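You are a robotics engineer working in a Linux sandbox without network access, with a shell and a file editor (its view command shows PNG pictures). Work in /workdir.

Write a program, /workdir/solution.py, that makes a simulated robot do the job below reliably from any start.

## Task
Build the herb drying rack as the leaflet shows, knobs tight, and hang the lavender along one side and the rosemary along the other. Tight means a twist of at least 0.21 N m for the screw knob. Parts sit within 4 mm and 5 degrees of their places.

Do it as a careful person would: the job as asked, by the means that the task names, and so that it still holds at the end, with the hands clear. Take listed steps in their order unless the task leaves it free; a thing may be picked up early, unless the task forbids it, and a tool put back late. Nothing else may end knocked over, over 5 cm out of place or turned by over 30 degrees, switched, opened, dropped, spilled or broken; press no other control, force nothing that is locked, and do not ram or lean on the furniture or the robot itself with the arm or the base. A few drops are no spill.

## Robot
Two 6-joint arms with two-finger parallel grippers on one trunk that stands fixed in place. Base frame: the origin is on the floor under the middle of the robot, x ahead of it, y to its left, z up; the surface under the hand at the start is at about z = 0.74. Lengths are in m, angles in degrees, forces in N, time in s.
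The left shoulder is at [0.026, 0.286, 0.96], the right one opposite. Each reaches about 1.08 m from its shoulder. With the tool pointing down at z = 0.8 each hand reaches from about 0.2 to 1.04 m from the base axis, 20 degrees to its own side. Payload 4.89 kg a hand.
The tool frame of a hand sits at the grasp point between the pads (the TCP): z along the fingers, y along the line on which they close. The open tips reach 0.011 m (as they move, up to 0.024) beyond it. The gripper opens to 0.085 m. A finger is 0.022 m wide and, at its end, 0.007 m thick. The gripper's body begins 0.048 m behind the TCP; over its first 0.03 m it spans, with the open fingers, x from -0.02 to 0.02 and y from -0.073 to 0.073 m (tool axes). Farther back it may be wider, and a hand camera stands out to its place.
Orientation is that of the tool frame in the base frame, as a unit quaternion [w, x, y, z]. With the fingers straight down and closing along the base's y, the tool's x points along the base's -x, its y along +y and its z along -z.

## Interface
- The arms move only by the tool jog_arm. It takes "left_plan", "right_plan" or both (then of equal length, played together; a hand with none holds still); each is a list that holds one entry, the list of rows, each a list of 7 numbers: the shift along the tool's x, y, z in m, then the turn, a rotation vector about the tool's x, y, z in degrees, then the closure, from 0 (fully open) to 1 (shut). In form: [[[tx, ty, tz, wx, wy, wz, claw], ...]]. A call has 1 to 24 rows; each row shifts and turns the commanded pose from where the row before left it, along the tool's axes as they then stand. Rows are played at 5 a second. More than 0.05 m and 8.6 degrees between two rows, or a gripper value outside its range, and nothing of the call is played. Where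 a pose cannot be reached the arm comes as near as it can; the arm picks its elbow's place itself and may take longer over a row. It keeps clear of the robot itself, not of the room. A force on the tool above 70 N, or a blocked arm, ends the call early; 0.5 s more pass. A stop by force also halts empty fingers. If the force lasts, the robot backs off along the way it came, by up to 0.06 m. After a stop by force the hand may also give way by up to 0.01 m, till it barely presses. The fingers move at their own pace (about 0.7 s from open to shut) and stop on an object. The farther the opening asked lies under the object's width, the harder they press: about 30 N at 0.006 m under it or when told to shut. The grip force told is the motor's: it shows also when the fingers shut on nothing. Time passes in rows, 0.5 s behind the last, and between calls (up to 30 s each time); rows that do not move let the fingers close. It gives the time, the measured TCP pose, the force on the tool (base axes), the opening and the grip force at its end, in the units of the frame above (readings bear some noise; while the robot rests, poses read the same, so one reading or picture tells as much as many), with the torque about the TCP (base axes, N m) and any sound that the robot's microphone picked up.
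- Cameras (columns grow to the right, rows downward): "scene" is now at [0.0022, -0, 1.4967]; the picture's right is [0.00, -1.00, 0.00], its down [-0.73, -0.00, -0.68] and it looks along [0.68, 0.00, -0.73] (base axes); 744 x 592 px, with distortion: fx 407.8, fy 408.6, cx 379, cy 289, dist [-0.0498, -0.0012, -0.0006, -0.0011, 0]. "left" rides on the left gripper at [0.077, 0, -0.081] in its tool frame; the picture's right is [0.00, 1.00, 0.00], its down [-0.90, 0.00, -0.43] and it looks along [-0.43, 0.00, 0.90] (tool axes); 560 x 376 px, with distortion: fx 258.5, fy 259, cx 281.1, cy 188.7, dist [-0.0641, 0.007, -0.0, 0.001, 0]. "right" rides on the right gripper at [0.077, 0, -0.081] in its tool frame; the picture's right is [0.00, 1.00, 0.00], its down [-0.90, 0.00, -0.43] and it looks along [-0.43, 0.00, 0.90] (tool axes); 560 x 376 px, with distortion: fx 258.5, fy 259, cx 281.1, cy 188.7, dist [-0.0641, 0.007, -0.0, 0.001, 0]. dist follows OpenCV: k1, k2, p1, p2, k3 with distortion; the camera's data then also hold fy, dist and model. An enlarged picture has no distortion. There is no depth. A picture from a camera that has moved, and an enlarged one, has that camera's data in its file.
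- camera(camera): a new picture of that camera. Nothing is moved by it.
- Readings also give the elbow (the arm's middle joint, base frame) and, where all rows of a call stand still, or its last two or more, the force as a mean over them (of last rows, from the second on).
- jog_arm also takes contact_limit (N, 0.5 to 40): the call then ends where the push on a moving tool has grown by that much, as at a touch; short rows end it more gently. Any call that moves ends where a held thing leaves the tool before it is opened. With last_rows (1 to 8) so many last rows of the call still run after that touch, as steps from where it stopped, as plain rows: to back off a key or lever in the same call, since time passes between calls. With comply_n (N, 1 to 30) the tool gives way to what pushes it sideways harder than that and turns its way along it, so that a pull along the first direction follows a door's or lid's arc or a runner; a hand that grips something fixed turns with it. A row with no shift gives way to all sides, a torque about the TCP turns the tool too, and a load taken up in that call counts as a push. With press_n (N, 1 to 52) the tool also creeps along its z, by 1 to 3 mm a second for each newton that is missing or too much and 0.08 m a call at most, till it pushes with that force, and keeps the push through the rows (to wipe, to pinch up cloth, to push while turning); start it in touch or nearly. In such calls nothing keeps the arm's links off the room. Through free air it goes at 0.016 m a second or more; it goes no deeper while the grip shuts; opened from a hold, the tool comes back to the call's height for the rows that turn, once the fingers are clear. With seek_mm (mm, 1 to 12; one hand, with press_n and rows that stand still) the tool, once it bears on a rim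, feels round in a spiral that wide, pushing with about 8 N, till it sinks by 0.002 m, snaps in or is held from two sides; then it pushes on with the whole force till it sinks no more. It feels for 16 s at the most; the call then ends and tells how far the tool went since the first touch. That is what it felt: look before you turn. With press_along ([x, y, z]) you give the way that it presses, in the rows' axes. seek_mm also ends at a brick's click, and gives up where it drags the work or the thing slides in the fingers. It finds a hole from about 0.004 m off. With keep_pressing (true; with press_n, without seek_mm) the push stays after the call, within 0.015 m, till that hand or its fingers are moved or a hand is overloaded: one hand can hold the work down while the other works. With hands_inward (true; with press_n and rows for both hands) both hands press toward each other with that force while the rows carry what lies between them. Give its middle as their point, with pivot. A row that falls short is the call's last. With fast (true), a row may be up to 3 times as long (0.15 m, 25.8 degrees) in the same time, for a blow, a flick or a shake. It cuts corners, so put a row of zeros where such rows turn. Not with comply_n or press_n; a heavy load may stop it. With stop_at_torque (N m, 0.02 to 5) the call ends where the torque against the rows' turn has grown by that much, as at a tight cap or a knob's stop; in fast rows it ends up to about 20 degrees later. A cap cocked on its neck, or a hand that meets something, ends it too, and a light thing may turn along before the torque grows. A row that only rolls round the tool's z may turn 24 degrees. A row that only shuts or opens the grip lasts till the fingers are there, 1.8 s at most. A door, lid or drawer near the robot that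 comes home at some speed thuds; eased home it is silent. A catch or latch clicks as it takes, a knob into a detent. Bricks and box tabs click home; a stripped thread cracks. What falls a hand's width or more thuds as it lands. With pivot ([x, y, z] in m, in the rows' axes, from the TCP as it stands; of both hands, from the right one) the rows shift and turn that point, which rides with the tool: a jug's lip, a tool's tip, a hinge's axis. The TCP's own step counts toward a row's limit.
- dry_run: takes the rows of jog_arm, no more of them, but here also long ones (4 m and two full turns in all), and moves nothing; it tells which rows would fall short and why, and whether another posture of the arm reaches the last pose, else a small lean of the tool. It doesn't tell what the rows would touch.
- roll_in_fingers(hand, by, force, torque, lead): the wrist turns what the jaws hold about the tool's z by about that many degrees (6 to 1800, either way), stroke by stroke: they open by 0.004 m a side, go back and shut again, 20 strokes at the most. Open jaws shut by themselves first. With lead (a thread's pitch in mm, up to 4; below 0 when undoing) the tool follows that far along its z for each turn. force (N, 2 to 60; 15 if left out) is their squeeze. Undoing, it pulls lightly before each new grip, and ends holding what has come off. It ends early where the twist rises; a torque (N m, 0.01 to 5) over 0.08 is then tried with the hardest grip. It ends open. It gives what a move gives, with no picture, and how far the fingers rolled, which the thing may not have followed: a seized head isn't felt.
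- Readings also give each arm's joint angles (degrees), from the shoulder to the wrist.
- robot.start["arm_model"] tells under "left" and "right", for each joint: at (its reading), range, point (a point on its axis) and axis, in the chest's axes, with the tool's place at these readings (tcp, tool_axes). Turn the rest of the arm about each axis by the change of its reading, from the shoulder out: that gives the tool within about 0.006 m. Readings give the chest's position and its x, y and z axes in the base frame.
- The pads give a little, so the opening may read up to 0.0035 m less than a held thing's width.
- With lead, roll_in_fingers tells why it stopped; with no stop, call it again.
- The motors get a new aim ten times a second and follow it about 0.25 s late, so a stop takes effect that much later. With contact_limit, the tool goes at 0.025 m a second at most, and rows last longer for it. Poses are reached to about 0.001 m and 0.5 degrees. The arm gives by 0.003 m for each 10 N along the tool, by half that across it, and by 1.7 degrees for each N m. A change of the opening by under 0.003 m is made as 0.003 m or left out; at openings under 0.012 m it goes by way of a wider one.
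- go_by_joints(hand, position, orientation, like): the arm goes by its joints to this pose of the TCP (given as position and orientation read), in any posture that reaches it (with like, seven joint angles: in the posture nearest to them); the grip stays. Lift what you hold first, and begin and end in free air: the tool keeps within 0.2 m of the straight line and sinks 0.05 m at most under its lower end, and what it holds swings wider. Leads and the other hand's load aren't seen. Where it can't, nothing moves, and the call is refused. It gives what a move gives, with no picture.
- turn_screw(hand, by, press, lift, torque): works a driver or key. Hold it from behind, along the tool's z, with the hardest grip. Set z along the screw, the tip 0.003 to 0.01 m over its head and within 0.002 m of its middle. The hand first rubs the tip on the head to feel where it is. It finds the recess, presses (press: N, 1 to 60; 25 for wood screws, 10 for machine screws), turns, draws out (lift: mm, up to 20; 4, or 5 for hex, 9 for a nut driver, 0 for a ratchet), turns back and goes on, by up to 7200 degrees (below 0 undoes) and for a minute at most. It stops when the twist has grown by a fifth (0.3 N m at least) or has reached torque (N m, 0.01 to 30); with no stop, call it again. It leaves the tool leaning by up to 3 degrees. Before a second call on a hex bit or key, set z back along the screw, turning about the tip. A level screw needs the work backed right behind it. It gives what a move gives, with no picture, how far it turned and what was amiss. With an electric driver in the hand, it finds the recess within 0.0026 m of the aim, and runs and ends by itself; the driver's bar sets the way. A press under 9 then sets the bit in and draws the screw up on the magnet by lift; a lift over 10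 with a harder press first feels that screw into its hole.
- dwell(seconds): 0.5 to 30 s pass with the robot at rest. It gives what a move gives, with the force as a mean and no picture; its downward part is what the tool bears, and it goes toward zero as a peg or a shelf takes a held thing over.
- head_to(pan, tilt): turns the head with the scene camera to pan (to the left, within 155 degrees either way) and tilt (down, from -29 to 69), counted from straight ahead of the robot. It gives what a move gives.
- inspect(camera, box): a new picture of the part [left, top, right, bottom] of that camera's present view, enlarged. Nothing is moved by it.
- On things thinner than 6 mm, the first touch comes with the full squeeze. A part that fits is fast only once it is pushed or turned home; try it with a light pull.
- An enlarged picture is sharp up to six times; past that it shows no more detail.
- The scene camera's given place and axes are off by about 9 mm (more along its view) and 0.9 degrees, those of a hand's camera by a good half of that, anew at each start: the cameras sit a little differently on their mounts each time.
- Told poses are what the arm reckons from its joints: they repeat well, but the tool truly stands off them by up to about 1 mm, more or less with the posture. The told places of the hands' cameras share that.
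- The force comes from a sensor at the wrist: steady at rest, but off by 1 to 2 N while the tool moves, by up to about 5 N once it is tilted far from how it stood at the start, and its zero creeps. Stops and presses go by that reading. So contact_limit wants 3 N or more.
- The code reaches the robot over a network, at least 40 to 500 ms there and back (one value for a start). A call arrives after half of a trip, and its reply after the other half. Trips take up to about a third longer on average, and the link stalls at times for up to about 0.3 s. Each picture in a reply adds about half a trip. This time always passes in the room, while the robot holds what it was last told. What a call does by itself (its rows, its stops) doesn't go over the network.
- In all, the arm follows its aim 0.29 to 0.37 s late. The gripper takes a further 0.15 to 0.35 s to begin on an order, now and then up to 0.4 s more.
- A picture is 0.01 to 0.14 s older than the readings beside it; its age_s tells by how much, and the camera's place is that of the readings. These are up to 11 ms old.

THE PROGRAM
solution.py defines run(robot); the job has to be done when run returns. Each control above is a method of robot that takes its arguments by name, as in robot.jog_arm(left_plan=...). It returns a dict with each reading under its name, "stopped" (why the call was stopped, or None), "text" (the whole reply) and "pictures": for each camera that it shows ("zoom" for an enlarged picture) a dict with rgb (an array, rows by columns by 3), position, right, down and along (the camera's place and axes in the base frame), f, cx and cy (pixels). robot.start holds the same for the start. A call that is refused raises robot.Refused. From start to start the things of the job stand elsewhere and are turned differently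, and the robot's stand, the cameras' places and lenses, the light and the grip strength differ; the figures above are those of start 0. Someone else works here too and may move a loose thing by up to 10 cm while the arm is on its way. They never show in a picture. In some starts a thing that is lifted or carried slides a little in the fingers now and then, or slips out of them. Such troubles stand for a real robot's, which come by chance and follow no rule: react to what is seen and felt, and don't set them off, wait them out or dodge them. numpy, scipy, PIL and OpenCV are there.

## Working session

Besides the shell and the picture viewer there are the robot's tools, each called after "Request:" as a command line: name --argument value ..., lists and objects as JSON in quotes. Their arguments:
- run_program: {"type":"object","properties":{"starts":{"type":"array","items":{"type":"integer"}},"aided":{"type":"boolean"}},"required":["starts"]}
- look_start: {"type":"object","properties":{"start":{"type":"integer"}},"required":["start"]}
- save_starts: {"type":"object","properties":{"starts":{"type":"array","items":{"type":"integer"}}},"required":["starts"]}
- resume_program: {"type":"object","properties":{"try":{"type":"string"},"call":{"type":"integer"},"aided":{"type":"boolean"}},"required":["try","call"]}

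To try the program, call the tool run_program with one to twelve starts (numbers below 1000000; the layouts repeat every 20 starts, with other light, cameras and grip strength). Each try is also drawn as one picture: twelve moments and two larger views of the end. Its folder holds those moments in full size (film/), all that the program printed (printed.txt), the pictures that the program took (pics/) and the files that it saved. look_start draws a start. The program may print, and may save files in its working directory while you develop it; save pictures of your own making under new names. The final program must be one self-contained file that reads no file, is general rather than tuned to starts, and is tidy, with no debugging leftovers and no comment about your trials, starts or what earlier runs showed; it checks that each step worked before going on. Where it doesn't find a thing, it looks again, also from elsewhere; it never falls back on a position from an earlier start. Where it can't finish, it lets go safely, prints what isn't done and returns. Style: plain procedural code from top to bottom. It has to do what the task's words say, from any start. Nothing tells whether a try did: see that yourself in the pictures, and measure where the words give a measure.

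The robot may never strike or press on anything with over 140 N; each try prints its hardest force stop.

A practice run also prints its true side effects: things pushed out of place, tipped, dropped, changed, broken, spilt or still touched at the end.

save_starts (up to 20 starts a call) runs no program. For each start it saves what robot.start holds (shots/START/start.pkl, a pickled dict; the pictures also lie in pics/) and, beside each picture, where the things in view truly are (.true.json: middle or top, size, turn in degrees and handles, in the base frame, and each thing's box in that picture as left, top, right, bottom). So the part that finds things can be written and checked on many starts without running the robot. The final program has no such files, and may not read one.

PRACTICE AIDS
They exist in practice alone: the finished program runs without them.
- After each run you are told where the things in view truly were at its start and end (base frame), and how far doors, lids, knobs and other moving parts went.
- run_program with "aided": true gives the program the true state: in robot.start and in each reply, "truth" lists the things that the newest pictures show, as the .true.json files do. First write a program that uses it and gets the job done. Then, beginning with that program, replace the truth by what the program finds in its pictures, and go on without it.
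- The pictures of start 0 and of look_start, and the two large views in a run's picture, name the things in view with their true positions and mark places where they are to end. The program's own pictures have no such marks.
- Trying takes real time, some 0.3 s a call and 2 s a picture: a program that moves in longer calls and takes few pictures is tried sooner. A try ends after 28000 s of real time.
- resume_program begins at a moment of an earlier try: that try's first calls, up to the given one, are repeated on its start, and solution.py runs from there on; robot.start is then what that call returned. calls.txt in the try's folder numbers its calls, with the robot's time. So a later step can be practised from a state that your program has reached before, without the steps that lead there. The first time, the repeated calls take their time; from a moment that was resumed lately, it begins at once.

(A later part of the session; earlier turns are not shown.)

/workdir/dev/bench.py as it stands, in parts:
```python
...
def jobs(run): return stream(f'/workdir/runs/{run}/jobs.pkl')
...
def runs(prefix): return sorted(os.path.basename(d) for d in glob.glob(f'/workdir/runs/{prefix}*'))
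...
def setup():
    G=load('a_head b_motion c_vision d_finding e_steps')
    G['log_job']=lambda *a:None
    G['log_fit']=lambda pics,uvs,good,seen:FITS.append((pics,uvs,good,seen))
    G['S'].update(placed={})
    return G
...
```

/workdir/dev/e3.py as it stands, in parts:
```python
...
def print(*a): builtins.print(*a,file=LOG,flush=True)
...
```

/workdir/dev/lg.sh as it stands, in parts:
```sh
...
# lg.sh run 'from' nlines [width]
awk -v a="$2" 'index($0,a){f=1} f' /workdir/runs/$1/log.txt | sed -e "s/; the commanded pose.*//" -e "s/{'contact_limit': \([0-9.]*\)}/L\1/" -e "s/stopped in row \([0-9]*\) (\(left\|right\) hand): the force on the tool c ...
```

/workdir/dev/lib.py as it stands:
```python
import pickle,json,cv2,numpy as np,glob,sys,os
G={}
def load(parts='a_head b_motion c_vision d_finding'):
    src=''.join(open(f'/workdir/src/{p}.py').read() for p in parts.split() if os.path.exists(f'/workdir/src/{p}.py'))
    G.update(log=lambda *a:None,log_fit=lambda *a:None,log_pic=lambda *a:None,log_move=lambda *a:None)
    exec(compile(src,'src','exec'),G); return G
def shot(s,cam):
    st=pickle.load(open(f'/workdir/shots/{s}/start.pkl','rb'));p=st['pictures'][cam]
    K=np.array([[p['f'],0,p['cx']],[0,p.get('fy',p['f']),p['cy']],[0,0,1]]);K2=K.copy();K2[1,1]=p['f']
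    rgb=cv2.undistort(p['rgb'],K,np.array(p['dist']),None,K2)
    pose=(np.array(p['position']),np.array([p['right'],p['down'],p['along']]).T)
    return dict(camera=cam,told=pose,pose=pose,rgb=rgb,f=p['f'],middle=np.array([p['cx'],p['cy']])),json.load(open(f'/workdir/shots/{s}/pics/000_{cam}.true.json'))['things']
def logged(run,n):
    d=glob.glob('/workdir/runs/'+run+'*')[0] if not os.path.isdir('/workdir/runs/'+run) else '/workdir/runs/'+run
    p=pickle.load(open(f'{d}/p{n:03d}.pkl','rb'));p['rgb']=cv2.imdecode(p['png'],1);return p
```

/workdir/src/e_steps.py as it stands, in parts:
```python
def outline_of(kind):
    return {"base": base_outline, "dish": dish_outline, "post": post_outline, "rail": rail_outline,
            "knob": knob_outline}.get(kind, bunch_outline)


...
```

Request:
resume_program --try "016_start55" --call 260

```text
start 55: the program ran to its end; ended at 823 s after 0 calls; force stops 0; side effects: rosemary bunch4 is still touched; picture: runs/017_start55/film.png
truly, at the start (base frame, m): herb rack base middle [0.662, 0.079, 0.755], turned -83.0 degrees; rack post middle [0.746, 0.391, 0.848], turned -88.0 degrees; bud dish middle [0.511, 0.345, 0.753], turned -88.0 degrees; rack post middle [0.749, 0.316, 0.848], turned -88.0 degrees; bud dish middle [0.6, 0.348, 0.753], turned -88.0 degrees; slotted rail middle [0.598, 0.458, 0.75], turned -175.0 degrees; lavender bunch middle [0.523, -0.143, 0.756], turned -90.0 degrees; lavender bunch middle [0.524, -0.199, 0.756], turned -90.0 degrees; lavender bunch middle [0.525, -0.255, 0.756], turned -90.0 degrees; lavender bunch middle [0.526, -0.311, 0.756], turned -90.0 degrees; rosemary bunch middle [0.693, -0.141, 0.756], turned -90.0 degrees; rosemary bunch middle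 [0.694, -0.197, 0.756], turned -90.0 degrees; rosemary bunch middle [0.695, -0.253, 0.756], turned -90.0 degrees; rosemary bunch middle [0.696, -0.309, 0.756], turned -90.0 degrees; screw knob middle [0.678, 0.389, 0.754], turned 92.0 degrees; screw knob middle [0.669, 0.301, 0.754], turned 114.0 degrees
truly, at the end (base frame, m): herb rack base middle [0.662, 0.079, 0.755], turned -83.0 degrees; rack post middle [0.646, 0.203, 0.851], turned -84.0 degrees; bud dish middle [0.669, 0.024, 0.774], turned -83.0 degrees; rack post middle [0.678, -0.046, 0.852], turned -84.0 degrees; bud dish middle [0.655, 0.133, 0.774], turned -83.0 degrees; slotted rail middle [0.663, 0.079, 0.938], turned 97.0 degrees; lavender bunch middle [0.683, 0.047, 0.891], turned 30.0 degrees; lavender bunch middle [0.69, -0.002, 0.891], turned 29.0 degrees; lavender bunch middle [0.678, 0.094, 0.89], turned 30.0 degrees; lavender bunch middle [0.672, 0.141, 0.89], turned 31.0 degrees; rosemary bunch middle [0.693, -0.141, 0.756], turned -90.0 degrees; rosemary bunch middle [0.694, -0.197, 0.756], turned -90.0 degrees; rosemary bunch middle [0.695, -0.253, 0.756], turned -90.0 degrees; rosemary bunch middle [0.59, -0.223, 0.977], turned 15.0 degrees; screw knob middle [0.646, 0.203, 0.954], turned 61.0 degrees; screw knob middle [0.678, -0.045, 0.954], turned 100.0 degrees
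822.4 0.0316 0.0175
```

Request:
resume_program --try "016_start55" --call 261

```text
start 55: the program ran to its end; ended at 824 s after 0 calls; force stops 0; side effects: rosemary bunch4 broken; rosemary bunch4 is still touched; picture: runs/018_start55/film.png
truly, at the start (base frame, m): herb rack base middle [0.662, 0.079, 0.755], turned -83.0 degrees; rack post middle [0.746, 0.391, 0.848], turned -88.0 degrees; bud dish middle [0.511, 0.345, 0.753], turned -88.0 degrees; rack post middle [0.749, 0.316, 0.848], turned -88.0 degrees; bud dish middle [0.6, 0.348, 0.753], turned -88.0 degrees; slotted rail middle [0.598, 0.458, 0.75], turned -175.0 degrees; lavender bunch middle [0.523, -0.143, 0.756], turned -90.0 degrees; lavender bunch middle [0.524, -0.199, 0.756], turned -90.0 degrees; lavender bunch middle [0.525, -0.255, 0.756], turned -90.0 degrees; lavender bunch middle [0.526, -0.311, 0.756], turned -90.0 degrees; rosemary bunch middle [0.693, -0.141, 0.756], turned -90.0 degrees; rosemary bunch middle [0.694, -0.197, 0.756], turned -90.0 degrees; rosemary bunch middle [0.695, -0.253, 0.756], turned -90.0 degrees; rosemary bunch middle [0.696, -0.309, 0.756], turned -90.0 degrees; screw knob middle [0.678, 0.389, 0.754], turned 92.0 degrees; screw knob middle [0.669, 0.301, 0.754], turned 114.0 degrees
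truly, at the end (base frame, m): herb rack base middle [0.662, 0.079, 0.755], turned -83.0 degrees; rack post middle [0.646, 0.203, 0.851], turned -84.0 degrees; bud dish middle [0.669, 0.024, 0.774], turned -83.0 degrees; rack post middle [0.678, -0.046, 0.852], turned -84.0 degrees; bud dish middle [0.655, 0.133, 0.774], turned -83.0 degrees; slotted rail middle [0.663, 0.079, 0.938], turned 97.0 degrees; lavender bunch middle [0.683, 0.047, 0.891], turned 30.0 degrees; lavender bunch middle [0.69, -0.002, 0.891], turned 29.0 degrees; lavender bunch middle [0.678, 0.094, 0.89], turned 30.0 degrees; lavender bunch middle [0.672, 0.141, 0.89], turned 31.0 degrees; rosemary bunch middle [0.693, -0.141, 0.756], turned -90.0 degrees; rosemary bunch middle [0.694, -0.197, 0.756], turned -90.0 degrees; rosemary bunch middle [0.695, -0.253, 0.756], turned -90.0 degrees; rosemary bunch middle [0.59, -0.223, 0.977], turned 15.0 degrees; screw knob middle [0.646, 0.203, 0.954], turned 61.0 degrees; screw knob middle [0.678, -0.045, 0.954], turned 100.0 degrees
824.2 0.0179 0.0175
```

```bash
cd /workdir; cat > solution.py <<'E'
def run(robot):
    r = robot.jog_arm(left_plan=[[[0, 0, 0, 0, 0, 0, 1 - 0.0160 / 0.085]]])
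    print(r["left_grip_width"], r["left_gripper_force"], r["right_grip_width"], r["right_gripper_force"])
    r = robot.dwell(seconds=1)
    print(r["left_grip_width"], r["left_gripper_force"], r["right_grip_width"], r["right_gripper_force"])
E
for r in runs/01[56]_*; do echo -n "${r: -2}: "; grep -E ' l p=' $r/log.txt | grep -E 'w=5[78]\.' | sed -e 's/.* g=\([0-9]*\).*/\1/' | awk '$1>0{n++; g+=$1} END{printf "%.1f ", g/n}';  grep -E ' l p=' $r/log.txt | grep -E 'w=1[78]\.' | sed -e 's/.* g=\([0-9]*\).*/\1/' | awk '$1>0 && $1<20{n++; g+=$1} END{printf "%.1f | ", g/(n+1e-9)}'; done
```

```text
41: 36.2 9.5 | 42: 33.7 8.9 | 43: 35.7 13.2 | 44: 26.8 10.3 | 46: 36.4 13.9 | 47: 43.4 13.7 | 48: 26.8 10.3 | 49: 35.3 0.0 | 50: 31.8 12.0 | 51: 38.4 12.0 | 52: 33.8 8.9 | 53: 29.9 8.8 | 49: 35.7 11.5 | 54: 35.5 9.1 | 55: 36.5 13.7 | 56: 34.6 11.8 | 57: 33.7 8.8 | 58: 34.2 12.9 | 59: 32.5 8.8 | 60: 25.6 7.7 | 61: 38.3 11.4 | 62: 42.4 11.0 | 63: 21.5 9.0 | 64: 35.5 11.6 | 
```

Request:
resume_program --try "016_start55" --call 260

```text
start 55: the program ran to its end; ended at 826 s after 2 calls; force stops 0; side effects: rosemary bunch4 is still touched; picture: runs/019_start55/film.png
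truly, at the start (base frame, m): herb rack base middle [0.662, 0.079, 0.755], turned -83.0 degrees; rack post middle [0.746, 0.391, 0.848], turned -88.0 degrees; bud dish middle [0.511, 0.345, 0.753], turned -88.0 degrees; rack post middle [0.749, 0.316, 0.848], turned -88.0 degrees; bud dish middle [0.6, 0.348, 0.753], turned -88.0 degrees; slotted rail middle [0.598, 0.458, 0.75], turned -175.0 degrees; lavender bunch middle [0.523, -0.143, 0.756], turned -90.0 degrees; lavender bunch middle [0.524, -0.199, 0.756], turned -90.0 degrees; lavender bunch middle [0.525, -0.255, 0.756], turned -90.0 degrees; lavender bunch middle [0.526, -0.311, 0.756], turned -90.0 degrees; rosemary bunch middle [0.693, -0.141, 0.756], turned -90.0 degrees; rosemary bunch middle [0.694, -0.197, 0.756], turned -90.0 degrees; rosemary bunch middle [0.695, -0.253, 0.756], turned -90.0 degrees; rosemary bunch middle [0.696, -0.309, 0.756], turned -90.0 degrees; screw knob middle [0.678, 0.389, 0.754], turned 92.0 degrees; screw knob middle [0.669, 0.301, 0.754], turned 114.0 degrees
truly, at the end (base frame, m): herb rack base middle [0.662, 0.079, 0.755], turned -83.0 degrees; rack post middle [0.646, 0.203, 0.851], turned -84.0 degrees; bud dish middle [0.669, 0.024, 0.774], turned -83.0 degrees; rack post middle [0.678, -0.046, 0.852], turned -84.0 degrees; bud dish middle [0.655, 0.133, 0.774], turned -83.0 degrees; slotted rail middle [0.663, 0.079, 0.938], turned 97.0 degrees; lavender bunch middle [0.683, 0.047, 0.891], turned 30.0 degrees; lavender bunch middle [0.69, -0.002, 0.891], turned 29.0 degrees; lavender bunch middle [0.678, 0.094, 0.89], turned 30.0 degrees; lavender bunch middle [0.672, 0.141, 0.89], turned 31.0 degrees; rosemary bunch middle [0.693, -0.141, 0.756],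 turned -90.0 degrees; rosemary bunch middle [0.694, -0.197, 0.756], turned -90.0 degrees; rosemary bunch middle [0.695, -0.253, 0.756], turned -90.0 degrees; rosemary bunch middle [0.59, -0.223, 0.977], turned 15.0 degrees; screw knob middle [0.646, 0.203, 0.954], turned 61.0 degrees; screw knob middle [0.678, -0.045, 0.954], turned 100.0 degrees
0.0187 13.4 0.0175 13.3
0.0187 14.1 0.0175 14.1
```

```bash
cd /workdir; f() { sed -e "s/; the commanded pose.*//" -e "s/{'contact_limit': \([0-9.]*\)}/L\1/" -e "s/stopped in row \([0-9]*\) (\(left\|right\) hand): the force on the tool changed by as much as was asked/TOUCH\1/" -e 's/_outline//' -e 's/  */ /g' -e 's/T=\[[^]]*\]//' | cut -c1-${1:-170}; }; for s in 54 59; do echo "--- $s"; grep -B10 -A0 'TROUBLE the fingers met' runs/016_start$s/log.txt | f; done; echo; echo --- 63; grep -A45 -m1 '== knob' runs/016_start63/log.txt | grep -v '^pic' | f 260 | tail -28
```

```text
--- 54
== lavender (1, -0.0615) 0 599.1
 t=603 r p=[ 655.2 -228.8 855.4] z=[ 0. -0.2] yaw=-0.1 F=[-0.6, 0.1, -0.2]  w=40.0 g=0 
pic 43 right f=231
spot lavender [[0.486, 0.653, -0.113, 180.0], [0.468, 0.653, -0.17, 180.0], [0.451, 0.653, -0.225, 180.0]]
FIT [43] bunch sup=0.90 m=14 at=[ 650. -225.2 750.4] yaw=179.6 d=[-3.2 0.2 -2.3] [-0.4 1.2 -0. ] err=[-3.9 -0.7 -3.3] tilt=93
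 t=606 r p=[ 629.1 -224.3 797.3] z=[-1.8 0. ] yaw=-0.5 F=[-0.2, -0.4, 0.2]  w=30.7 g=0 
pic 44 right f=519
FIT [43, 44] bunch sup=0.73 m=9 at=[ 651.7 -225.3 745.4] yaw=179.4 d=[-4.9 0.1 1.8] [-0.3 1. -0. ] err=[-2.3 -0.5 -9.5] tilt=93
 t=609 r p=[ 629.2 -223.7 767.5] z=[-1. 0.1] yaw=-0.5 F=[-0.9, -0.1, 1.2]  w=31.2 g=0 L4.0 ['TOUCH8
 t=611 r p=[ 628. -225.3 796. ] z=[-1.4 -0. ] yaw=-0.5 F=[-0.6, -0.3, -0.4]  w=30.7 g=0 
TROUBLE the fingers met something on their way to the lavender
--- 59
== rosemary (-1, 0.0825) 0 900.4
 t=906 r p=[722.6 -63.7 852.6] z=[-0. -0.1] yaw=-0.2 F=[1.2, -0.4, 0.8]  w=31.7 g=0 
pic 97 right f=231
spot rosemary [[0.415, 0.72, -0.065, 180.0]]
FIT [97] bunch sup=0.97 m=19 at=[718.1 -65.5 749.7] yaw=178.4 d=[-2.9 0.5 -1.8] [-1.6 1.2 -0. ] err=[-2.9 -0.4 -4. ] tilt=93
 t=908 r p=[697.2 -65.1 796.3] z=[-1.9 -0.1] yaw=-1.7 F=[-0.3, 0.4, 0.9]  w=31.7 g=0 
pic 98 right f=473
FIT [97, 98] bunch sup=0.74 m=11 at=[719.8 -65.7 744.9] yaw=178.3 d=[-4.8 0.1 1.9] [-0.1 1.2 -0. ] err=[ -1.2 -0.5 -10.3] tilt=93
 t=911 r p=[698. -64.9 767. ] z=[-0.7 -0.3] yaw=-1.7 F=[0.9, 0.5, 1.3]  w=31.7 g=0 L4.0 ['TOUCH8
 t=912 r p=[696.1 -65.4 795.6] z=[-1.6 0.1] yaw=-1.7 F=[0.4, -0.8, 0.2]  w=31.7 g=0 
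TROUBLE the fingers met something on their way to the rosemary

--- 63
FIT [29] outline sup=0.91 m=14 at=[628.6 194.6 944.1] yaw=-88.3 d=[-0.6 0.7 -0.1] [-0. -0. 0.2] err=[0.6 0.6 0.1] tilt=0
FIT [29] stud sup=1.00 m=12 at=[624.3 320.3 932.3] yaw=-0.0 d=[-0.6 -0.3 -0. ] [ 0. -0. -0.] err=[0.3 1.3 0.3] tilt=0
 t=203 l p=[623.1 320.7 989.9] z=[0. 0.1] yaw=0.3 F=[0.0, 0.0, 0.8]  w=28.1 g=22 L4.0 
 t=205 l p=[623.2 320.7 989.8] z=[-0.5 0. ] yaw=0.3 F=[0.0, 0.3, 0.4]  w=28.1 g=21 
miss [-0.2 -0.2 -0. ]
 t=206 l p=[623.3 320.2 977.4] z=[-0.5 0. ] yaw=0.3 F=[-0.2, 0.3, 1.5]  w=28.1 g=22 L3.0 ['TOUCH5
set_down [ 0.3 -0.3 4.7]
 t=274 l p=[623.6 319.8 975.4] z=[-0. -0.2] yaw=-149.3 F=[0.4, 0.2, -0.4]  w=42.0 g=0 roll ['fingers rolled: 1050.0', 'strokes: 7']
 t=338 l p=[624. 318.7 974.5] z=[-0. 0.5] yaw=-148.9 F=[-0.1, 0.0, -0.1]  w=42.0 g=0 roll ['fingers rolled: 900.0', 'strokes: 6']
 t=378 l p=[624.8 319.3 973.8] z=[0. 0.4] yaw=-148.9 F=[0.1, 0.0, -0.1]  w=42.3 g=0 roll ['fingers rolled: 319.0', 'strokes: 4', 'stopped: the twist at the wrist rose to the torque asked for']
 t=383 l p=[ 625. 319. 1003.9] z=[-0.2 0.5] yaw=-0.0 F=[0.0, -0.2, -0.2]  w=45.5 g=0 
 t=385 l p=[ 627.6 193.6 1044.6] z=[0. 0.1] yaw=1.4 F=[0.4, 0.0, -0.1]  w=45.5 g=0 
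FIT [30] rail sup=0.91 m=19 at=[627.1 194.7 944. ] yaw=-88.7 d=[-0.7 -0.9 -0.3] [-0.1 0.1 -0.1] err=[ 0. 0.7 -0. ] tilt=0
rail on base [ -0.8 -0.1 174.5] -0.27
 t=388 l p=[ 624.4 321.2 1004.9] z=[-0.1 -0.3] yaw=-0.1 F=[-0.1, 0.0, 0.4]  w=45.5 g=0 
FIT [31] knob sup=0.89 m=10 at=[624. 320. 964.2] yaw=-0.0 d=[-0.4 -0.6 -1.1] [-0. 0. -0.] err=[ 0. 1. -0.3] tilt=0
confirm knob -1 [-0.4 -0.6 -1.1] [-0. 0. -0.] 0.89
== knob 1 0 387.6
 t=392 l p=[737.7 510.1 825.1] z=[0.1 0.2] yaw=0.3 F=[0.0, -0.5, 1.1]  w=45.5 g=0 
spot knob [[0.956, 0.69, 0.505, 0.0], [0.187, 0.767, 0.555, 0.0], [0.168, 0.77, 0.465, 0.0], [0.15, 0.73, 0.437, 0.0], [0.103, 0.72, 0.415, 0.0], [0.101, 0.757, 0.422, 0.0]]
FIT [32] knob sup=0.96 m=15 at=[688.5 504.5 764.1] yaw=-0.0 d=[-1.5 -0.5 -0.4] [ 0. 0.1 -0. ] err=[-0.5 0.5 -0.4] tilt=0
 t=394 l p=[689.1 504.6 800. ] z=[0.1 0.2] yaw=0.3 F=[0.1, -0.3, 0.7]  w=36.5 g=0 
FIT [32, 33] knob sup=0.92 m=9 at=[688.5 504.7 764.6] yaw=-0.0 d=[-0. 0.2 0.5] [ 0. 0. -0.] err=[-0.5 0.7 0.1] tilt=0
 t=397 l p=[689.6 505. 772. ] z=[0.1 0.2] yaw=-0.3 F=[0.1, 0.4, 0.8]  w=36.5 g=0 L4.0 
 t=398 l p=[689.6 505. 771.7] z=[0.1 0.2] yaw=-0.3 F=[0.3, 0.1, 0.9]  w=27.5 g=22 
 t=403 l p=[ 631.4 68.8 1012.2] z=[0.1 0. ] yaw=-0.3 F=[0.2, -0.5, 0.1]  w=27.5 g=22 
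FIT [34] knob sup=0.87 m=8 at=[ 630.6 68.7 1004.9] yaw=0.1 d=[ 0.6 -0. -0.5] [ 0. -0. -0.] err=[-0.4 0.7 -0.6] tilt=0
FIT [34] outline sup=0.94 m=15 at=[627.9 194.7 944. ] yaw=-88.8 d=[-0. 0.8 0.1] [ 0. -0. -0.1] err=[0.8 0.7 0. ] tilt=0
```

```bash
cd /workdir; f() { sed -e "s/; the commanded pose.*//" -e "s/{'contact_limit': \([0-9.]*\)}/L\1/" -e "s/stopped in row \([0-9]*\) (\(left\|right\) hand): the force on the tool changed by as much as was asked/TOUCH\1/" -e 's/_outline//' -e 's/  */ /g' -e 's/T=\[[^]]*\]//' | cut -c1-${1:-170}; }; grep -B10 -A50 'TROUBLE the fingers did not' runs/016_start57/log.txt | f 150
```

```text
pic 34 left f=231
spot knob [[0.999, 0.72, 0.19, 0.0], [0.142, 0.807, 0.235, 0.0], [0.192, 0.807, 0.15, 0.0]]
FIT [34] knob sup=0.92 m=13 at=[719. 190.3 763.5] yaw=-0.0 d=[-1. 0.3 -0.5] [-0. -0.1 -0. ] err=[ 1. 0.3 -1. ] tilt=0
 t=402 l p=[719. 189.7 799.1] z=[ 0.3 -0. ] yaw=-0.2 F=[0.0, -0.1, 0.6]  w=36.7 g=0 
pic 35 left f=785
FIT [34, 35] knob sup=0.86 m=9 at=[718.8 190.6 764.2] yaw=-0.0 d=[-0.2 0.3 0.7] [ 0. 0. -0.] err=[ 0.8 0.6 -0.3] tilt=0
 t=405 l p=[719.1 189.3 771.2] z=[ 0.1 -0. ] yaw=-0.4 F=[0.0, -0.3, 0.7]  w=36.7 g=0 L4.0 
 t=410 l p=[719.1 188.9 771.7] z=[ 0.1 -0.1] yaw=0.0 F=[-0.6, -1.9, 1.9]  w=30.5 g=34 
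 t=412 l p=[718.9 190.2 771.7] z=[ 0.1 -0.1] yaw=0.0 F=[-0.2, -0.1, 0.6]  w=36.5 g=0 
 t=413 l p=[719.1 190.2 799. ] z=[ 0.1 -0.1] yaw=0.0 F=[-0.1, -0.3, 0.1]  w=36.5 g=0 
TROUBLE the fingers did not shut on the knob
== knob 1 1 413.4
 t=417 l p=[768.4 190.1 823.2] z=[ 0.1 -0.1] yaw=0.0 F=[0.0, 0.2, 0.6]  w=36.5 g=0 
pic 36 left f=231
spot knob [[0.996, 0.716, 0.19, 0.0], [0.144, 0.779, 0.285, 0.0], [0.114, 0.804, 0.23, 0.0], [0.204, 0.796, 0.155, 0.0]]
FIT [36] knob sup=0.88 m=11 at=[716.7 191.6 763.4] yaw=-0.0 d=[ 0.2 1.3 -0.6] [ 0. 0.1 -0. ] err=[ 0.7 0.6 -1.1] tilt=0
 t=420 l p=[716.7 191. 798.9] z=[0. 0.4] yaw=60.0 F=[-0.3, -0.1, 0.7]  w=36.5 g=0 
pic 37 left f=782
FIT [36, 37] knob sup=0.86 m=7 at=[716.3 191.8 765.1] yaw=60.0 d=[-0. 0.5 1.6] [ 0. 0. -0.] err=[0.3 0.8 0.6] tilt=0
 t=423 l p=[717.1 191.6 774.1] z=[0.1 0.2] yaw=60.1 F=[-0.5, 1.0, 3.6]  w=36.5 g=0 L4.0 
 t=424 l p=[717.6 191.8 774.9] z=[ 0.3 -0.2] yaw=60.1 F=[1.7, -0.4, 6.1]  w=28.0 g=34 
 t=429 l p=[ 670.2 -141.9 1013.7] z=[-0.2 -0.2] yaw=0.2 F=[0.1, -0.2, 0.8]  w=27.2 g=34 
pic 38 left f=566
FIT [38] knob sup=0.55 m=0 at=[ 670.2 -142.6 1006.3] yaw=0.1 d=[ 0.4 -0. 2.5] [ 0. -0. -0.] err=[-0.8 0.5 1.8] tilt=3
FIT [38] outline sup=0.94 m=14 at=[630.8 -22.5 943.8] yaw=-72.1 d=[-0. 0.7 0.1] [ 0. -0. -0.] err=[ 0.8 0.5 -0.2] tilt=0
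FIT [38] stud sup=0.95 m=12 at=[ 669.2 -143. 931.4] yaw=0.0 d=[-0.1 -0.6 -0. ] [ 0. -0. 0.] err=[ 2.2 1. -1.6] tilt=0
 t=431 l p=[ 670.7 -143.7 991.1] z=[-0.2 -0.1] yaw=0.1 F=[-0.1, 0.3, 0.9]  w=27.2 g=34 L4.0 
 t=432 l p=[ 670.8 -143.7 991.2] z=[-0.2 -0.1] yaw=0.1 F=[0.1, 0.2, 0.8]  w=27.2 g=34 
miss [-0.8 0.8 -0. ]
 t=433 l p=[ 669.7 -142.6 991.3] z=[-0.2 -0.6] yaw=0.1 F=[0.3, 0.3, 0.7]  w=27.5 g=34 
miss [ 0.3 -0.2 -0. ]
 t=435 l p=[ 669.7 -142.8 986.8] z=[-0.2 -0.6] yaw=0.1 F=[0.2, 0.0, 1.3]  w=27.5 g=34 L3.0 ['TOUCH3
set_down [-0.3 0. 12.6]
 t=436 l p=[ 669.7 -142.7 1014.1] z=[-0.2 -0.6] yaw=0.1 F=[-0.2, -0.1, 0.1]  w=27.2 g=34 
pic 39 left f=568
FIT [39] knob sup=0.70 m=0 at=[ 669.6 -142.9 1004.8] yaw=0.0 d=[ 0.9 -0.3 0.6] [ 0.1 -0. -0. ] err=[-1.4 0.1 0.3] tilt=3
FIT [39] outline sup=0.97 m=14 at=[630.2 -22.4 943.7] yaw=-72.4 d=[-0.3 0.1 0.1] [ 0. -0. -0.3] err=[ 0.1 0.6 -0.3] tilt=0
FIT [39] stud sup=1.00 m=9 at=[ 667.8 -143.1 931.3] yaw=-0.0 d=[-0.3 -0.6 -0. ] [ 0. -0. -0.] err=[ 0.8 0.9 -0.7] tilt=0
 t=438 l p=[ 667.1 -142.6 990.4] z=[ 0.3 -0.5] yaw=0.1 F=[0.1, 0.1, 0.7]  w=27.5 g=34 L4.0 
 t=439 l p=[ 667. -142.6 990.4] z=[ 0.3 -0. ] yaw=0.1 F=[0.2, 0.0, 0.3]  w=27.2 g=34 
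miss [ 0.5 -0.3 -0. ]
 t=441 l p=[ 667.1 -142.6 986.7] z=[ 0.3 -0. ] yaw=0.1 F=[0.0, 0.5, 1.5]  w=27.2 g=34 L3.0 ['TOUCH3
set_down [-0.4 0.3 13.1]
 t=442 l p=[ 667.5 -142.7 1013.4] z=[ 0.3 -0. ] yaw=0.1 F=[-0.2, 0.2, 0.3]  w=27.5 g=34 
pic 40 left f=561
FIT [40] knob sup=0.72 m=1 at=[ 667.8 -142.9 1004.3] yaw=0.1 d=[ 0.9 -0.3 0.6] [ 0. -0. -0.] err=[-1.2 0.2 0.8] tilt=4
FIT [40] outline sup=0.94 m=14 at=[630.2 -22.4 943.7] yaw=-72.4 d=[-0.3 0.1 0.1] [ 0. -0. -0.3] err=[ 0.1 0.6 -0.3] tilt=0
FIT [40] stud sup=1.00 m=11 at=[ 668. -143.2 931.3] yaw=-0.0 d=[-0.2 -0.6 -0. ] [ 0. -0. -0.] err=[ 1. 0.8 -0.7] tilt=0
 t=444 l p=[ 668.3 -142.4 990.7] z=[-0.3 -0.5] yaw=0.1 F=[-0.4, -0.3, 0.6]  w=27.5 g=34 L4.0 
 t=446 l p=[ 668.3 -142.5 990.7] z=[-0.3 -0.5] yaw=0.1 F=[-0.3, -0.2, 0.7]  w=27.2 g=34 
miss [ 0.6 -0.3 -0. ]
 t=447 l p=[ 669.2 -142.5 990.8] z=[-0.3 -0.5] yaw=0.1 F=[-0.2, 0.2, 0.1]  w=27.2 g=34 
miss [-0.3 -0.3 -0. ]
 t=448 l p=[ 669.5 -142.5 986.9] z=[-0.3 -0.5] yaw=0.1 F=[-0.3, 0.1, 1.2]  w=27.2 g=34 L3.0 ['TOUCH3
set_down [ 0.6 0.3 13.4]
 t=449 l p=[ 668.4 -142.5 1013.5] z=[ 0.1 -0.5] yaw=-0.4 F=[-0.1, -0.1, -0.3]  w=27.5 g=34 
pic 41 left f=561
FIT [41] knob sup=0.53 m=-1 at=[ 668.8 -142.8 1005.9] yaw=-0.5 d=[ 0.6 -0. 2.1] [ 0. -0. -0.] err=[-1.2 0.2 1.4] tilt=3
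FIT [41] outline sup=0.90 m=13 at=[630.2 -22.4 943.8] yaw=-72.4 d=[-0.3 0.1 0.2] [ 0. -0. -0.3] err=[ 0.2 0.6 -0.2] tilt=0
FIT [41] stud sup=0.95 m=10 at=[ 668. -143.2 931.4] yaw=-0.0 d=[-0.2 -0.7 -0. ] [ 0. -0. -0.] err=[ 1. 0.8 -0.6] tilt=0
 t=452 l p=[ 667. -142.8 990.2] z=[0.1 0.1] yaw=0.2 F=[0.1, -0.3, 0.1]  w=27.2 g=34 L4.0 
```

```bash
cd /workdir; f() { sed -e "s/; the commanded pose.*//" -e "s/{'contact_limit': \([0-9.]*\)}/L\1/" -e "s/stopped in row \([0-9]*\) (\(left\|right\) hand): the force on the tool changed by as much as was asked/TOUCH\1/" -e 's/_outline//' -e 's/  */ /g' -e 's/T=\[[^]]*\]//' | cut -c1-${1:-170}; }; grep -E 'roll|TROUBLE|set_down|== knob|confirm knob' runs/016_start63/log.txt | sed -n '/== knob 1 0/,/confirm/p' | f 260; echo; grep -E 'roll|TROUBLE|set_down|== knob|confirm knob|FIT.*knob' runs/016_start57/log.txt | sed -n '/== knob 1 1/,/confirm/p' | f 200;  python3 dev/ov.py /workdir/runs/016_start57 3 35r 37r 38 ; cp /tmp/a.png /tmp/a1.png; python3 dev/ov.py /workdir/runs/016_start54 3 43 44 46; python3 -c "
import cv2,numpy as np
cv2.imwrite('/tmp/a.png',np.vstack([cv2.imread(f) for f in ('/tmp/a1.png','/tmp/a.png')]))"
```

```text
== knob 1 0 387.6
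set_down [-0.6 0.3 5.6]
 t=479 l p=[631.8 69.5 975.6] z=[-0.4 -1.2] yaw=-170.3 F=[-0.2, -0.1, 0.8]  w=41.2 g=0 roll ['fingers rolled: 1070.0', 'strokes: 7']
 t=544 l p=[631.8 69.6 974. ] z=[-0.4 -0.4] yaw=-170.2 F=[0.0, 0.0, 0.8]  w=41.2 g=0 roll ['fingers rolled: 900.0', 'strokes: 6']
 t=571 l p=[631.6 69.6 973.8] z=[-0.6 -0.4] yaw=-135.7 F=[-0.4, 0.6, 0.4]  w=41.5 g=0 roll ['fingers rolled: 140.0', 'strokes: 3', 'stopped: it turns too hard, or the strokes slip, at about 0.28 N m']
TROUBLE the knob did not get tight
== knob 1 1 575.7
 t=636 l p=[631.5 69. 971.5] z=[ 0.2 -0.3] yaw=-19.1 F=[-0.3, 0.0, 0.6]  w=40.9 g=0 roll ['fingers rolled: 420.0', 'strokes: 5', 'stopped: it turns too hard, or the strokes slip, at about 0.28 N m']
TROUBLE the knob did not get tight
== knob 1 2 640.4
 t=711 l p=[630.7 69.1 970.3] z=[ 0.3 -0.3] yaw=-21.4 F=[0.1, 0.4, 1.0]  w=41.5 g=0 roll ['fingers rolled: 485.0', 'strokes: 6', 'stopped: the twist at the wrist rose to the torque asked for']
confirm knob 1 [-0.2 0.6 -0.5] [0. 0. 0.] 0.87

== knob 1 1 413.4
FIT [36] knob sup=0.88 m=11 at=[716.7 191.6 763.4] yaw=-0.0 d=[ 0.2 1.3 -0.6] [ 0. 0.1 -0. ] err=[ 0.7 0.6 -1.1] tilt=0
FIT [36, 37] knob sup=0.86 m=7 at=[716.3 191.8 765.1] yaw=60.0 d=[-0. 0.5 1.6] [ 0. 0. -0.] err=[0.3 0.8 0.6] tilt=0
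FIT [38] knob sup=0.55 m=0 at=[ 670.2 -142.6 1006.3] yaw=0.1 d=[ 0.4 -0. 2.5] [ 0. -0. -0.] err=[-0.8 0.5 1.8] tilt=3
set_down [-0.3 0. 12.6]
FIT [39] knob sup=0.70 m=0 at=[ 669.6 -142.9 1004.8] yaw=0.0 d=[ 0.9 -0.3 0.6] [ 0.1 -0. -0. ] err=[-1.4 0.1 0.3] tilt=3
set_down [-0.4 0.3 13.1]
FIT [40] knob sup=0.72 m=1 at=[ 667.8 -142.9 1004.3] yaw=0.1 d=[ 0.9 -0.3 0.6] [ 0. -0. -0.] err=[-1.2 0.2 0.8] tilt=4
set_down [ 0.6 0.3 13.4]
FIT [41] knob sup=0.53 m=-1 at=[ 668.8 -142.8 1005.9] yaw=-0.5 d=[ 0.6 -0. 2.1] [ 0. -0. -0.] err=[-1.2 0.2 1.4] tilt=3
set_down [ 0.7 0. 13.1]
FIT [42] knob sup=0.75 m=1 at=[ 667. -143.2 1003.9] yaw=0.1 d=[ 0.9 -0.3 0.6] [ 0. -0. -0.] err=[-1. -0.1 0.4] tilt=3
set_down [-0.2 0.4 13.3]
FIT [43] knob sup=0.68 m=1 at=[ 667.8 -141.6 1004. ] yaw=-0.5 d=[ 0.9 -0. 0.6] [ 0. -0. -0.] err=[-1.2 0.4 0.5] tilt=3
set_down [ 0.1 -0. 13.1]
TROUBLE the knob does not go into its seat
== knob 1 2 468.8
FIT [44] knob sup=0.58 m=-0 at=[ 670.2 -142.5 1005.4] yaw=0.0 d=[ 0.8 -0.1 1.6] [ 0.1 -0. -0. ] err=[-0.8 0.5 0.9] tilt=3
set_down [ 0.6 0.5 14.2]
FIT [45] knob sup=0.68 m=0 at=[ 668.6 -143.4 1003.1] yaw=0.0 d=[ 1. -0.3 0.6] [ 0. -0. -0.] err=[-0.4 -0.3 0.6] tilt=3
set_down [ 0.2 -0.2 13.1]
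FIT [46] knob sup=0.70 m=-0 at=[ 667.7 -143.6 1004.5] yaw=-0.5 d=[ 1. -0.3 0.6] [ 0. -0. -0.] err=[-0.4 0.3 0. ] tilt=3
set_down [ 0.6 0.8 13. ]
FIT [47] knob sup=0.72 m=1 at=[ 669.6 -142.3 1004.1] yaw=0.1 d=[ 1. -0.1 0.5] [ 0.1 -0. -0. ] err=[-0.5 0.7 0.6] tilt=2
set_down [ 0.1 -0.3 6.6]
 t=563 l p=[ 667.8 -142.8 977.4] z=[-0.3 0.5] yaw=-179.9 F=[-0.2, 0.1, 0.8]  w=41.3 g=0 roll ['fingers rolled: 1080.0', 'strokes: 7']
 t=628 l p=[ 667.3 -143.9 975.2] z=[-0.8 0.3] yaw=-179.9 F=[-0.2, -0.1, 0.6]  w=40.8 g=0 roll ['fingers rolled: 900.0', 'strokes: 6']
 t=663 l p=[ 667.4 -143.5 975.8] z=[-0.7 0.1] yaw=-37.9 F=[0.1, 0.5, 0.1]  w=40.0 g=0 roll ['fingers rolled: 202.0', 'strokes: 4', 'stopped: the twist at the wrist rose to the torque asked for']
FIT [49] knob sup=0.94 m=14 at=[ 667.4 -143.4 963.8] yaw=0.0 d=[-0.8 -0.5 -0.2] [0. 0. 0.] err=[ 0.4 0.6 -0.7] tilt=0
confirm knob 1 [-0.8 -0.5 -0.2] [0. 0. 0.] 0.94
```

View /tmp/a.png

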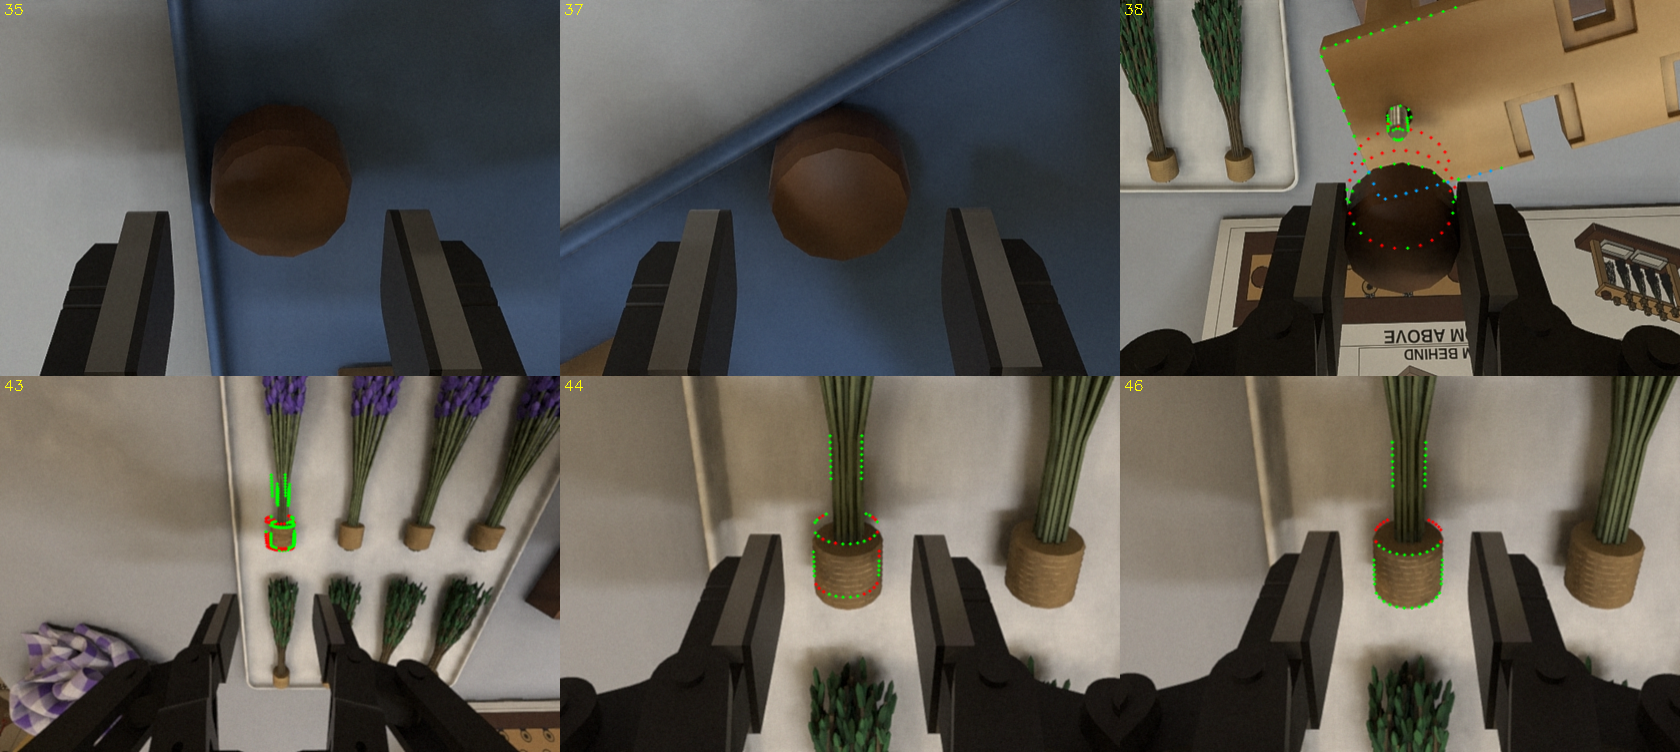

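```bash
cd /workdir/dev; cat > t23.py <<'E'
# slides seen in the left hand
from bench import *
G=setup()
for r in sum([runs(p) for p in sys.argv[1:]],[]):
    out=[];n=0
    for j in jobs(r):
        if j['spreads'][1]==0.0004:
            d=G['within'](j['starts'][0],j['part'][0])*1e3;a=G['turn_between'](j['starts'][0][1],j['part'][1]);n+=j['kind']=='lavender'
            if np.abs(d).max()>2.2 or abs(a[1])>2 or j['support']<0.55: out.append(f"{j['pics'][0]}:{j['kind'][:4]}({d[0]:.0f},{d[2]:.0f},{a[1]:.0f}° s{j['support']:.1f})")
    print(r[-7:],' '.join(out))
E
python3 t23.py 015 016
```

```text
start41 
start42 25:rail(0,-3,-0° s1.0) 57:lave(0,-3,-0° s0.8) 58:lave(0,-3,-0° s0.8)
start43 41:lave(0,2,-0° s0.8)
start44 
start46 44:lave(0,2,-0° s0.9)
start47 73:lave(1,2,-0° s0.8) 105:lave(1,-4,-0° s0.9) 106:lave(1,-4,-0° s0.9)
start48 55:lave(0,3,0° s0.8)
start49 
start50 24:post(-1,-24,-1° s0.9) 25:post(-1,-25,1° s0.8) 26:post(-1,-24,-2° s0.9) 27:post(-1,-25,0° s0.9) 28:post(-1,-25,2° s0.9) 29:post(-1,-24,-2° s0.9)
start51 58:lave(-0,-1,-0° s0.5) 65:lave(0,2,-0° s0.8)
start52 81:lave(-0,-4,0° s0.8) 82:lave(0,-7,-0° s0.7)
start53 42:lave(-0,2,0° s0.8) 82:lave(0,3,0° s0.9) 98:lave(0,-3,-0° s0.8) 99:lave(0,-3,-0° s0.7)
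start49 10:dish(-0,-3,-0° s0.9) 74:lave(-0,0,-0° s0.5)
start54 11:dish(0,-4,1° s0.9) 49:lave(0,3,0° s0.8)
start55 49:lave(1,2,-0° s0.8)
start56 13:dish(0,-4,1° s0.9) 81:lave(1,-4,-0° s0.9) 82:lave(1,-5,-0° s0.8)
start57 38:knob(0,2,-0° s0.5) 41:knob(1,2,-0° s0.5)
start58 32:rail(0,-4,-0° s0.9) 73:lave(0,2,0° s0.6)
start59 23:post(-0,1,3° s0.9)
start60 
start61 67:lave(0,-4,-0° s0.8)
start62 
start63 9:dish(0,-4,1° s0.9) 13:dish(0,-6,1° s0.9) 63:lave(0,2,0° s0.8)
start64 15:dish(0,-7,-0° s0.9) 51:lave(1,2,-0° s0.9) 52:lave(0,3,-0° s0.7)
```

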